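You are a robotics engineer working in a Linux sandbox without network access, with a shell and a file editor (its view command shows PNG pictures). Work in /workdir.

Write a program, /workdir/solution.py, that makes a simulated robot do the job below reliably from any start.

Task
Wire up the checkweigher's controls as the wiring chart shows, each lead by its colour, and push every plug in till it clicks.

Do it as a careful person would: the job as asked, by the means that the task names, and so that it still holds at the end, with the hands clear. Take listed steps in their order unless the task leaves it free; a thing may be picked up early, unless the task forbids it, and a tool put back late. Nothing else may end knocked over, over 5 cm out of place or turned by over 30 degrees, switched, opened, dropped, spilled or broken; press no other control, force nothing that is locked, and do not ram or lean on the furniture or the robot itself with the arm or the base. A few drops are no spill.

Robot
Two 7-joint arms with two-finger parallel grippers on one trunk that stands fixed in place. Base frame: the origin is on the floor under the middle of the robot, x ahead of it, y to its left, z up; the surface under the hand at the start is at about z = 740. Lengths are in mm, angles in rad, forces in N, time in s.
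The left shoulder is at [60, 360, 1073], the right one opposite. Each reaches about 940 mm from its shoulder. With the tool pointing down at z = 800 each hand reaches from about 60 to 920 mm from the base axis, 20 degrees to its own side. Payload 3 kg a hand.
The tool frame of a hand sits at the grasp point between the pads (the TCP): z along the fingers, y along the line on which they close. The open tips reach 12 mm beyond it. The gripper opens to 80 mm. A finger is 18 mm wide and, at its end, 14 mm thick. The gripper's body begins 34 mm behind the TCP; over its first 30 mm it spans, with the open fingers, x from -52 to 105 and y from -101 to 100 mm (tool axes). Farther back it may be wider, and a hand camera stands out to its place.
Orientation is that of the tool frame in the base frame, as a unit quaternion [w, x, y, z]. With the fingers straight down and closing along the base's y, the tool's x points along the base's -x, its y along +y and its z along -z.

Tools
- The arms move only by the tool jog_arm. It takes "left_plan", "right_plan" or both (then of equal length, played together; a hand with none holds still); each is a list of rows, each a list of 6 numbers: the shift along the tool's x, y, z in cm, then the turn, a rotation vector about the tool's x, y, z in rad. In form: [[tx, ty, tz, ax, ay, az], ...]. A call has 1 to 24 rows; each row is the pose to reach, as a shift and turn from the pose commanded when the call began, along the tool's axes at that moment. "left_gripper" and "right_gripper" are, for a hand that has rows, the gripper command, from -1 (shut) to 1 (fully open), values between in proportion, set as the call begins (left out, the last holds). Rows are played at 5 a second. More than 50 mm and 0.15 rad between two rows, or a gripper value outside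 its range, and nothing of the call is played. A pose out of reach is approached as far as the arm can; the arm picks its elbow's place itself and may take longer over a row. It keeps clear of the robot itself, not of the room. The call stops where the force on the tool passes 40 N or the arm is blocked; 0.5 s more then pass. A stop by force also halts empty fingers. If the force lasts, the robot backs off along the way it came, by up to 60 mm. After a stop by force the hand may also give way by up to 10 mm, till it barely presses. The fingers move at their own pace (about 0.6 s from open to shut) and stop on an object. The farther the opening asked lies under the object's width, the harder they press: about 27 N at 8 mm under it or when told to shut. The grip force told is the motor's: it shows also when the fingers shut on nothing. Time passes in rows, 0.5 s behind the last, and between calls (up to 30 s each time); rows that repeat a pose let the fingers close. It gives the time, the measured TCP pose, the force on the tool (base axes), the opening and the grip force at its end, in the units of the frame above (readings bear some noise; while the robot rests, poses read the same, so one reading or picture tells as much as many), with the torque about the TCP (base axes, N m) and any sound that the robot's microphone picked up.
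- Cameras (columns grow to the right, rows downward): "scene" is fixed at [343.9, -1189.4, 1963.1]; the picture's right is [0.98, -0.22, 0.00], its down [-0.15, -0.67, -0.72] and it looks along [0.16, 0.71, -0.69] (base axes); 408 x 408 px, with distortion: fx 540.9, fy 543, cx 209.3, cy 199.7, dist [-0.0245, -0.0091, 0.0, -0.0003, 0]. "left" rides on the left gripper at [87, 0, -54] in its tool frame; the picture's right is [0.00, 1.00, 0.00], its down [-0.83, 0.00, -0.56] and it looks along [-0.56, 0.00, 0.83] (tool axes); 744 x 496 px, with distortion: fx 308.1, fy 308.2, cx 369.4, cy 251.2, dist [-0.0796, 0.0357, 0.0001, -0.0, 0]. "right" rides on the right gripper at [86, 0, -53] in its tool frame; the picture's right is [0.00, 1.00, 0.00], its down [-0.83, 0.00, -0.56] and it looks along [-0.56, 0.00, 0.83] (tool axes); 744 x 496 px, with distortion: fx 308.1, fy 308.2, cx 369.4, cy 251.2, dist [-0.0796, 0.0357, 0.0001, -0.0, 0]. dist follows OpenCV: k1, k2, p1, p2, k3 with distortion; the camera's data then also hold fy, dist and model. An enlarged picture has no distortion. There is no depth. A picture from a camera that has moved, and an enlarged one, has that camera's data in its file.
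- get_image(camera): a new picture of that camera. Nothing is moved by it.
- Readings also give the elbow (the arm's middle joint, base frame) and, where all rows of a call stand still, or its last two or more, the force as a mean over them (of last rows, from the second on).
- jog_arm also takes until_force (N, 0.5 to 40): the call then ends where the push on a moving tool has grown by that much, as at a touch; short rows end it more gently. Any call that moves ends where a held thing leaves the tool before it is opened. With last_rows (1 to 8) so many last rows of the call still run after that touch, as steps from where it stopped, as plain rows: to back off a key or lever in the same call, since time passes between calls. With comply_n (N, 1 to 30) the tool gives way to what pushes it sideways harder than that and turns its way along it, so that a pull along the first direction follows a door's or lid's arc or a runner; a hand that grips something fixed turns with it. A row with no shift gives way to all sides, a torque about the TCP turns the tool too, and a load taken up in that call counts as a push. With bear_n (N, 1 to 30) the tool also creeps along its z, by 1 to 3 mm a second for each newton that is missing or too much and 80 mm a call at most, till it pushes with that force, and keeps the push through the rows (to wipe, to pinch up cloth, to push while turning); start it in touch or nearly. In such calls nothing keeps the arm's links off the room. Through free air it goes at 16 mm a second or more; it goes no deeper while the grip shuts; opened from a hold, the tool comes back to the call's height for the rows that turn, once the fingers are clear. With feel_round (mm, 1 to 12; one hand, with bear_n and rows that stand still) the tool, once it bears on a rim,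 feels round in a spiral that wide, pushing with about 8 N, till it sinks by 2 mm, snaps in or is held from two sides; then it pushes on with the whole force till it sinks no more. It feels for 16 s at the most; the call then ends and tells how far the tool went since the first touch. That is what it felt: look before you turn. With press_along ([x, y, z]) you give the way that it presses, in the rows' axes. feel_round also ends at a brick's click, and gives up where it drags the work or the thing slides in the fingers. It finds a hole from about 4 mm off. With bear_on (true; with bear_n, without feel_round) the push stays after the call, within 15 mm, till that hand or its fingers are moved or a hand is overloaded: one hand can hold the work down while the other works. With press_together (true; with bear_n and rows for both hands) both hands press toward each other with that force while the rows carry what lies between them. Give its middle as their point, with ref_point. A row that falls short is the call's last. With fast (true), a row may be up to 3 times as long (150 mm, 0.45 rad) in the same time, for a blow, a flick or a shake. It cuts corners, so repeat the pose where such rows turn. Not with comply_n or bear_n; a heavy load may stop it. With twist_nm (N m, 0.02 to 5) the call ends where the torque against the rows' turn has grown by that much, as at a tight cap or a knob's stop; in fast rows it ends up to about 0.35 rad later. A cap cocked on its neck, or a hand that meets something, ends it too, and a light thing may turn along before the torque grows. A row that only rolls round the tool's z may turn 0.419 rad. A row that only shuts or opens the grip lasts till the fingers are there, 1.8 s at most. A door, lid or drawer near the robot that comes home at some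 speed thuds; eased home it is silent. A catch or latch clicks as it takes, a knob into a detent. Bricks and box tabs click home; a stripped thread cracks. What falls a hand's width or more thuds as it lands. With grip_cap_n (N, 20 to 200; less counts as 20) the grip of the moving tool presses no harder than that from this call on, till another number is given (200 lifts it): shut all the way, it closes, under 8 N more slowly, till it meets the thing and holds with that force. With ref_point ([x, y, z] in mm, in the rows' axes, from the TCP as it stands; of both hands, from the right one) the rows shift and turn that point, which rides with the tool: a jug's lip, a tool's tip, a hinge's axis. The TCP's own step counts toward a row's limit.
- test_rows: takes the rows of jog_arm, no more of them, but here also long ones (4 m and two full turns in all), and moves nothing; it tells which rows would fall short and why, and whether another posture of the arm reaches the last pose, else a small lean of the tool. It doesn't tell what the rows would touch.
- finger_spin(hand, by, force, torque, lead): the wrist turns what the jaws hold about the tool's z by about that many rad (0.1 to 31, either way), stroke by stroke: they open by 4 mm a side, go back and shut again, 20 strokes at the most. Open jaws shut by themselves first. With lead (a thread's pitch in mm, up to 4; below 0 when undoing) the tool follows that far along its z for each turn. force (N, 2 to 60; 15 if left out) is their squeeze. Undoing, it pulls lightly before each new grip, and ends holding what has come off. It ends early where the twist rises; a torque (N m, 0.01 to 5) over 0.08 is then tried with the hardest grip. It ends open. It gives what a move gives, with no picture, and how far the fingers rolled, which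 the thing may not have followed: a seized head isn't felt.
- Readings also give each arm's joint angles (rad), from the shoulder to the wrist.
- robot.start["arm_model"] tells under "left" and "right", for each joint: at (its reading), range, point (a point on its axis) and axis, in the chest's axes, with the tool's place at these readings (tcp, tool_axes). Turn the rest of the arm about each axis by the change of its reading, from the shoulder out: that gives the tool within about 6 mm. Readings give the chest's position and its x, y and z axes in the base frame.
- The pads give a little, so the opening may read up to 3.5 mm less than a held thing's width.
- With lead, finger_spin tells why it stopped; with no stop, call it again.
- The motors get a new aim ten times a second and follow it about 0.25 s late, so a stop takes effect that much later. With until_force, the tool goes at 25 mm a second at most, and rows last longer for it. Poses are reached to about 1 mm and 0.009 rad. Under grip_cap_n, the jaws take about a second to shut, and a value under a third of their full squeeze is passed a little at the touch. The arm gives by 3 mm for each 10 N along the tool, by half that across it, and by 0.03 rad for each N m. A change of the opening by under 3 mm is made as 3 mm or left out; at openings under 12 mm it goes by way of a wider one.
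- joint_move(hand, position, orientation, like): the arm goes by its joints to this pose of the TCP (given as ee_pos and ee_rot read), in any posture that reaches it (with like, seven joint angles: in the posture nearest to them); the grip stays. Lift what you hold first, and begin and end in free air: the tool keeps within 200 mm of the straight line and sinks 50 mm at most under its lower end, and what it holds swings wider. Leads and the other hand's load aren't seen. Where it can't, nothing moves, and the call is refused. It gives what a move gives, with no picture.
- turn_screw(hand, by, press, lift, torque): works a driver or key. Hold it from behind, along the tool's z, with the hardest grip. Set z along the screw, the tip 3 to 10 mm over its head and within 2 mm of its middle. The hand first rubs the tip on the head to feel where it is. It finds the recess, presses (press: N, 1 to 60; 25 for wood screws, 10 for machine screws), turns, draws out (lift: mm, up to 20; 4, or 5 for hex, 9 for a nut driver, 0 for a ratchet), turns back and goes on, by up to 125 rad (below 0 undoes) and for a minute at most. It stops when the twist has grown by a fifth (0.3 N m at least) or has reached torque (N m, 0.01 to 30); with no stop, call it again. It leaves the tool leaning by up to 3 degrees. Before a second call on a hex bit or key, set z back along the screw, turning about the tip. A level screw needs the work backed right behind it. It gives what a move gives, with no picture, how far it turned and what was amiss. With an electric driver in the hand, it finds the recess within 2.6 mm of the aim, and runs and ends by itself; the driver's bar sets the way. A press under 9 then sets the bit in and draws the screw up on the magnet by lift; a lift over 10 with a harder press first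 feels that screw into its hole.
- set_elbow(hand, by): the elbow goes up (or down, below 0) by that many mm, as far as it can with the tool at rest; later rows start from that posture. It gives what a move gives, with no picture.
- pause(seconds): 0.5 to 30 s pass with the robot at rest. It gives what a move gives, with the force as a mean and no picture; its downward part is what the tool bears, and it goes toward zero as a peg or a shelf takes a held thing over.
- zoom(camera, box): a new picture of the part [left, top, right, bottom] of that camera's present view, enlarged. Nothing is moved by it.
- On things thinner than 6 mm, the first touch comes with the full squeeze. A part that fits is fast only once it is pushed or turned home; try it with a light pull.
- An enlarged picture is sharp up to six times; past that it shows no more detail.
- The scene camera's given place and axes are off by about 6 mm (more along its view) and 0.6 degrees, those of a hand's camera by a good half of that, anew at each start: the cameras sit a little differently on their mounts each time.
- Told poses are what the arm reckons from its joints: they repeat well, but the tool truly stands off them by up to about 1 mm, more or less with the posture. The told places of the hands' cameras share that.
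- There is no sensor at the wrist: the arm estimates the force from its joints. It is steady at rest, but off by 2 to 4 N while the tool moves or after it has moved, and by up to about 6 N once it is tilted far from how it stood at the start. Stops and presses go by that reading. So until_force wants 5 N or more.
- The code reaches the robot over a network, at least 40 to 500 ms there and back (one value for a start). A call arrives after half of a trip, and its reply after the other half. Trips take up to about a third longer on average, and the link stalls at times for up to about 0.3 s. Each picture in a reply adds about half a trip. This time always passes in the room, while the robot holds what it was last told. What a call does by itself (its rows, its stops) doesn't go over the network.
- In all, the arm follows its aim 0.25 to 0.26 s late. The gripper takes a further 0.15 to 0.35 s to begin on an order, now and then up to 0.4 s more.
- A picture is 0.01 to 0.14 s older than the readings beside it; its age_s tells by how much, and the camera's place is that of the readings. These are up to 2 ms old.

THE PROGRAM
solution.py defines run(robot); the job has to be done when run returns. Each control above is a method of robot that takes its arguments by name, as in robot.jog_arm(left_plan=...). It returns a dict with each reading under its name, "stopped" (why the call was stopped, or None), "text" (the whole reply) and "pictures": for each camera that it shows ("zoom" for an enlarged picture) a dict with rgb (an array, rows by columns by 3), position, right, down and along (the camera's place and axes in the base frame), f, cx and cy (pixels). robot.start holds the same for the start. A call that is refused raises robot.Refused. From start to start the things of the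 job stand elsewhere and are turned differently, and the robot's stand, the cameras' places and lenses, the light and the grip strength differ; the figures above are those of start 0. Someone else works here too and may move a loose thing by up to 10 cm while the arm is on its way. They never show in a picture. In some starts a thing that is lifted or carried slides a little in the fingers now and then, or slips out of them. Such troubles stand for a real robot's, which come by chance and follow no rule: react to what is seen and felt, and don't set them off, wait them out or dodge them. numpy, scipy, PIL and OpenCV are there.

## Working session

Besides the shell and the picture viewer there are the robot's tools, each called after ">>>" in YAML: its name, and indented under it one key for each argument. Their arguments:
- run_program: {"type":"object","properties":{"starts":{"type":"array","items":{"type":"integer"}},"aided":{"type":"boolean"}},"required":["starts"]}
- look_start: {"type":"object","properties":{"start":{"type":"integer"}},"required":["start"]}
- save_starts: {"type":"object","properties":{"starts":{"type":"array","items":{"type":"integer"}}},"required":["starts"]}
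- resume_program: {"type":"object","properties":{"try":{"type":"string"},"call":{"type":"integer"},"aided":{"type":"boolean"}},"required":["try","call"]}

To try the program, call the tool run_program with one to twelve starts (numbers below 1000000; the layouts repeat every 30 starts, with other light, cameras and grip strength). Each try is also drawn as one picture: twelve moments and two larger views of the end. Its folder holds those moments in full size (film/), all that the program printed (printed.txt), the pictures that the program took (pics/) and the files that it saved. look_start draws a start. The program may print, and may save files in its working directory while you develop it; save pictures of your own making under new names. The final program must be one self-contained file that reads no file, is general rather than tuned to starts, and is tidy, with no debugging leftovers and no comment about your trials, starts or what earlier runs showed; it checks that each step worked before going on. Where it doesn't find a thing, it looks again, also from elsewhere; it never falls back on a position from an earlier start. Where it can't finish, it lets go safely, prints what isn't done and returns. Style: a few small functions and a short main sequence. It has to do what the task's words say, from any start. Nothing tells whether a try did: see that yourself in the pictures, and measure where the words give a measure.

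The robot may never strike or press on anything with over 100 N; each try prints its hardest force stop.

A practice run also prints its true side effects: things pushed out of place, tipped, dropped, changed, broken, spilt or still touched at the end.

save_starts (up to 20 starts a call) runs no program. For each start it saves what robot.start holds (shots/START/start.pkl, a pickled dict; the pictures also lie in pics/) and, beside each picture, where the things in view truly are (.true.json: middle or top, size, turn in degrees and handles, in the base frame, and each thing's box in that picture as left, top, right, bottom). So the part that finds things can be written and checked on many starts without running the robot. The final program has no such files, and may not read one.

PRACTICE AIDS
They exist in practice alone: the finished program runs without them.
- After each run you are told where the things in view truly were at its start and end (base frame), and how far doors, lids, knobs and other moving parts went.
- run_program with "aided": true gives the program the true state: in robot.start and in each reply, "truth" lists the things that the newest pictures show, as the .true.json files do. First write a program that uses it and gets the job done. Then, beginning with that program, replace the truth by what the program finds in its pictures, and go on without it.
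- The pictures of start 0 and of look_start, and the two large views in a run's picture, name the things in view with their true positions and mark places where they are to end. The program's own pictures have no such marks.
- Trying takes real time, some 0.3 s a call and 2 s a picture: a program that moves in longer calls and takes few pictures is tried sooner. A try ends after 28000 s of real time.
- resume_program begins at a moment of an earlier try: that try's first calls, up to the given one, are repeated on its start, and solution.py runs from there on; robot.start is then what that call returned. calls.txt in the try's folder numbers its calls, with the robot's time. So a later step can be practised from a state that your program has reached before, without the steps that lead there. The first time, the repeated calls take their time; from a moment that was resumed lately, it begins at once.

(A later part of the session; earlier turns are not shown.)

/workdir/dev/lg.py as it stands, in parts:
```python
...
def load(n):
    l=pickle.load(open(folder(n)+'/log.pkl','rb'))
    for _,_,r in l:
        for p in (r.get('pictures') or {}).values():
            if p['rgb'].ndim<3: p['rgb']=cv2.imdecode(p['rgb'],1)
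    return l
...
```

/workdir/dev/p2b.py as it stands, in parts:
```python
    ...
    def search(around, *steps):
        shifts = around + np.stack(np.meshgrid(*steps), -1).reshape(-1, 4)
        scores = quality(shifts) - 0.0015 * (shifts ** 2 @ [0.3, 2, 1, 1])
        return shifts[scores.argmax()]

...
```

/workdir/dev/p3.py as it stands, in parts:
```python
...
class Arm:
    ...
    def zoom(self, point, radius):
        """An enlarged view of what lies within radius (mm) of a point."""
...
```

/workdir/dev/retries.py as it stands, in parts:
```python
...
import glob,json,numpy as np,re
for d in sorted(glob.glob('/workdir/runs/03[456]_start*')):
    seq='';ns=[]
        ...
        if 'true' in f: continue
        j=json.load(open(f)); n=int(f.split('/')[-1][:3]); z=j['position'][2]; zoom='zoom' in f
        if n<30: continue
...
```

View /workdir/v/a.png

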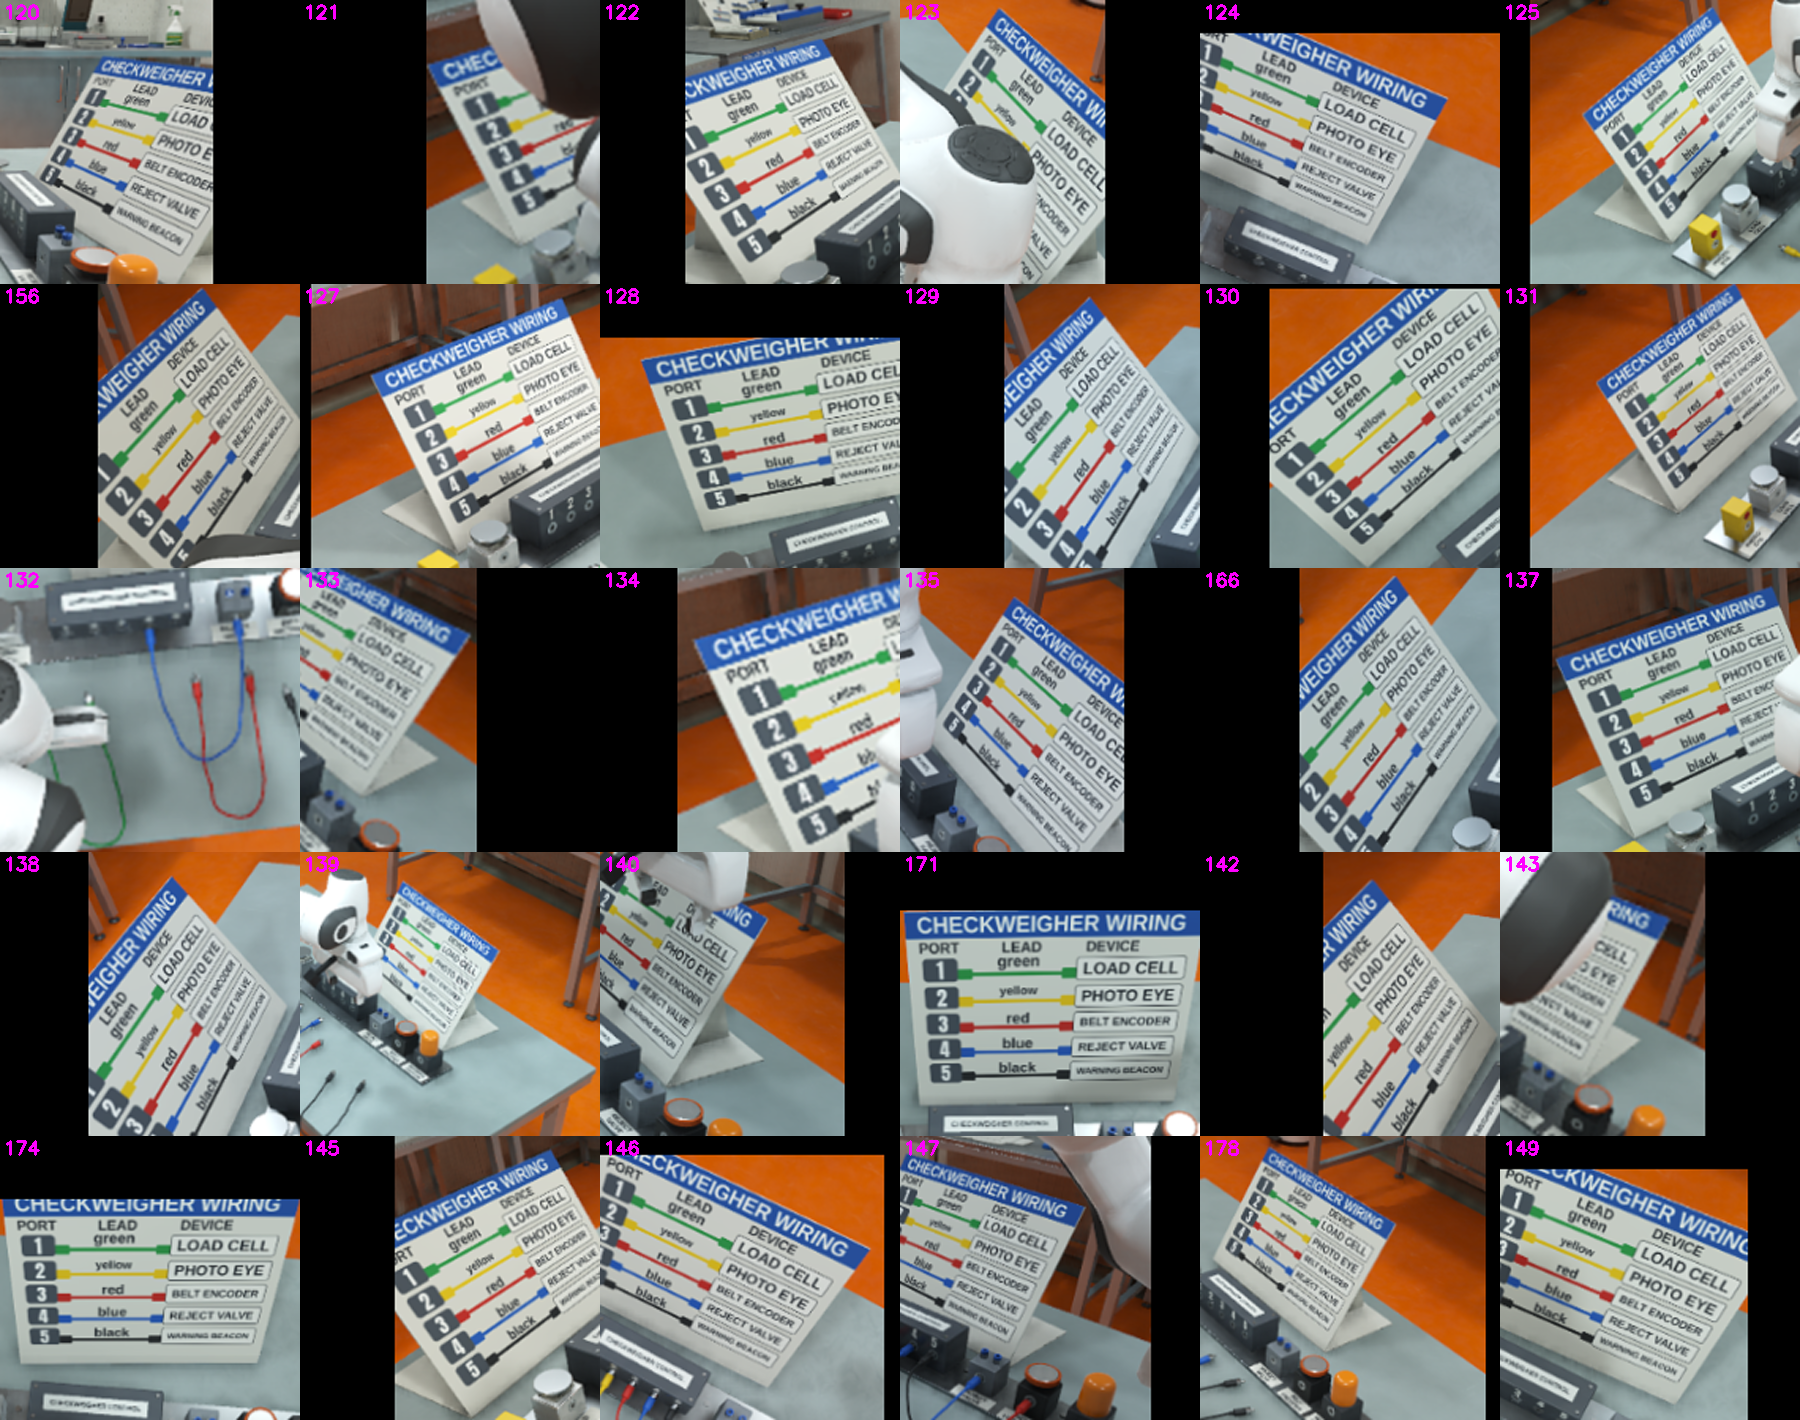

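```bash
cd /workdir && python3 - <<'E'
import glob,json,cv2,numpy as np
rows=[]
for name in ['034_start139','035_start141','035_start142','036_start179']:
    d='/workdir/runs/'+name; ims=[]
    for f in sorted(glob.glob(d+'/pics/*zoom.json')):
        j=json.load(open(f)); n=int(f.split('/')[-1][:3]); z=j['position'][2]
        if abs(z-837)<3.5 and j['along'][0]>0.8:
            im=cv2.resize(cv2.imread(f[:-4]+'png')[::-1,::-1],(128,128),interpolation=cv2.INTER_AREA)
            cv2.putText(im,f"{n} y{j['position'][1]:.0f}",(2,14),0,.45,(255,0,255),1); ims.append(im)
    r=np.hstack(ims); rows.append(np.pad(r,((0,3),(0,128*14-r.shape[1]),(0,0))))
ch=[]
for name in ['034_start132','034_start121','034_start123','035_start143']:
    f=sorted(f for f in glob.glob('/workdir/runs/'+name+'/pics/*_left.png'))[1]
    ch.append(cv2.resize(cv2.imread(f)[::-1,::-1][60:360,150:598],(448,300)))
rows.append(np.hstack(ch))
cv2.imwrite('v/a.png',np.vstack(rows))
E
```

```text
(no output)
```

View /workdir/v/a.png

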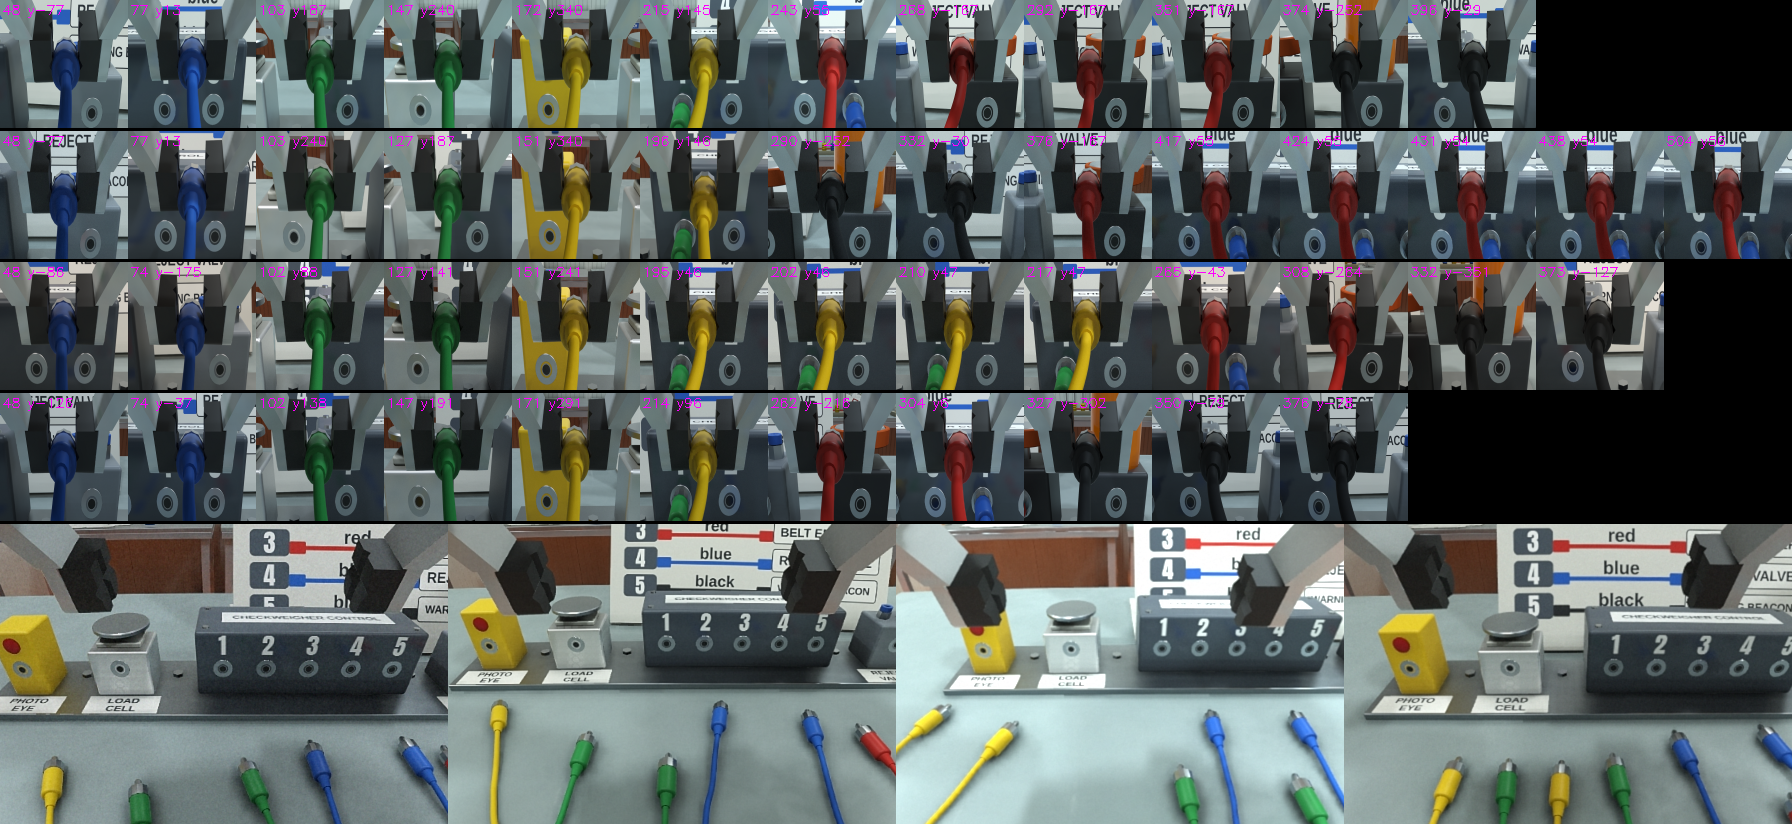

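```bash
cd /workdir && python3 - <<'E'
import glob,cv2,numpy as np
sets=[('034_start139',[243,268,292,351]),('036_start179',[327,350,376]),('035_start141',[417,438,504]),('035_start142',[195,217])]
ims=[]
for name,ns in sets:
    for n in ns:
        im=cv2.resize(cv2.imread(f'runs/{name}/pics/{n:03d}_zoom.png')[::-1,::-1],(300,300),interpolation=cv2.INTER_AREA)
        cv2.putText(im,f'{name[-3:]}:{n}',(3,18),0,.6,(255,0,255),2); ims.append(im)
cv2.imwrite('v/a.png',np.vstack([np.hstack(ims[:6]),np.hstack(ims[6:])]))
E
cmp solution.py runs/036_start179/solution.py && cmp solution.py runs/034_start120/solution.py && echo same-file
python3 - <<'E'
import ast,re
src=open('/workdir/solution.py').read(); t=ast.parse(src)
loads={n.id for n in ast.walk(t) if isinstance(n,ast.Name) and isinstance(n.ctx,ast.Load)}|{n.attr for n in ast.walk(t) if isinstance(n,ast.Attribute)}
for n in ast.walk(t):
    if isinstance(n,(ast.FunctionDef,ast.ClassDef)) and n.name not in loads and n.name not in('run','__init__'): print('unused def',n.name)
    if isinstance(n,(ast.Import,ast.ImportFrom)):
        for a in n.names:
            if (a.asname or a.name) not in loads: print('unused import',a.name)
    if isinstance(n,ast.FunctionDef):
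        l={m.id for m in ast.walk(n) if isinstance(m,ast.Name) and isinstance(m.ctx,ast.Load)}
        for m in ast.walk(n):
            if isinstance(m,ast.Name) and isinstance(m.ctx,ast.Store) and m.id not in l and m.id!='_': print('unused local',n.name,m.id)
        for a in n.args.args:
            if a.arg not in l and a.arg!='self': print('unused arg',n.name,a.arg)
for n in t.body:
    if isinstance(n,ast.Assign):
        for m in ast.walk(n.targets[0]):
            if isinstance(m,ast.Name) and m.id not in loads: print('unused const',m.id)
print([l.strip() for l in src.splitlines() if re.search(r'print\(|open\(|pickle|truth|dbg|trial|TODO',l)])
E
```

```text
same-file
['print("The rail\'s sockets could not be located.")', 'print("The robot refused a move:", refusal)', 'print(f"Not done: the {colour} lead is not plugged into {name}.")']
```

View /workdir/v/a.png

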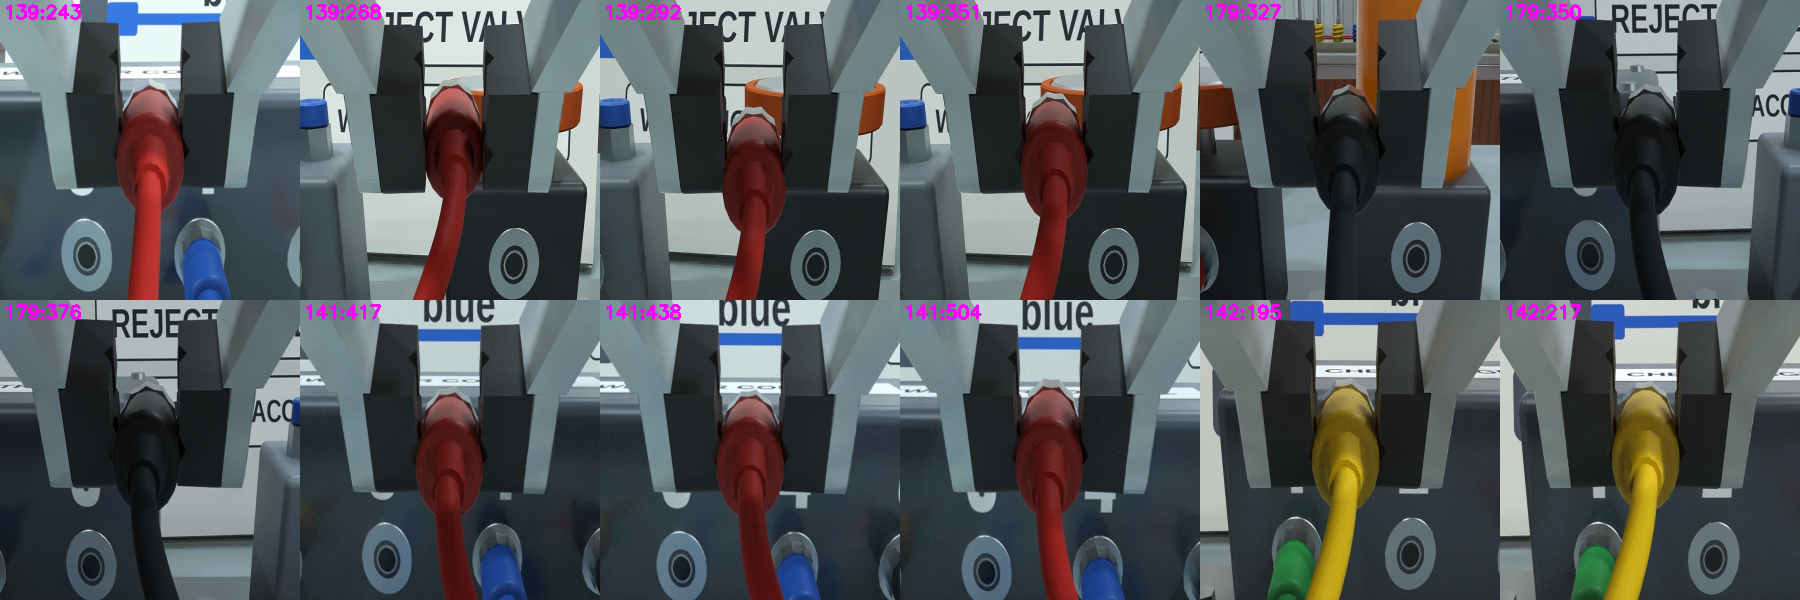

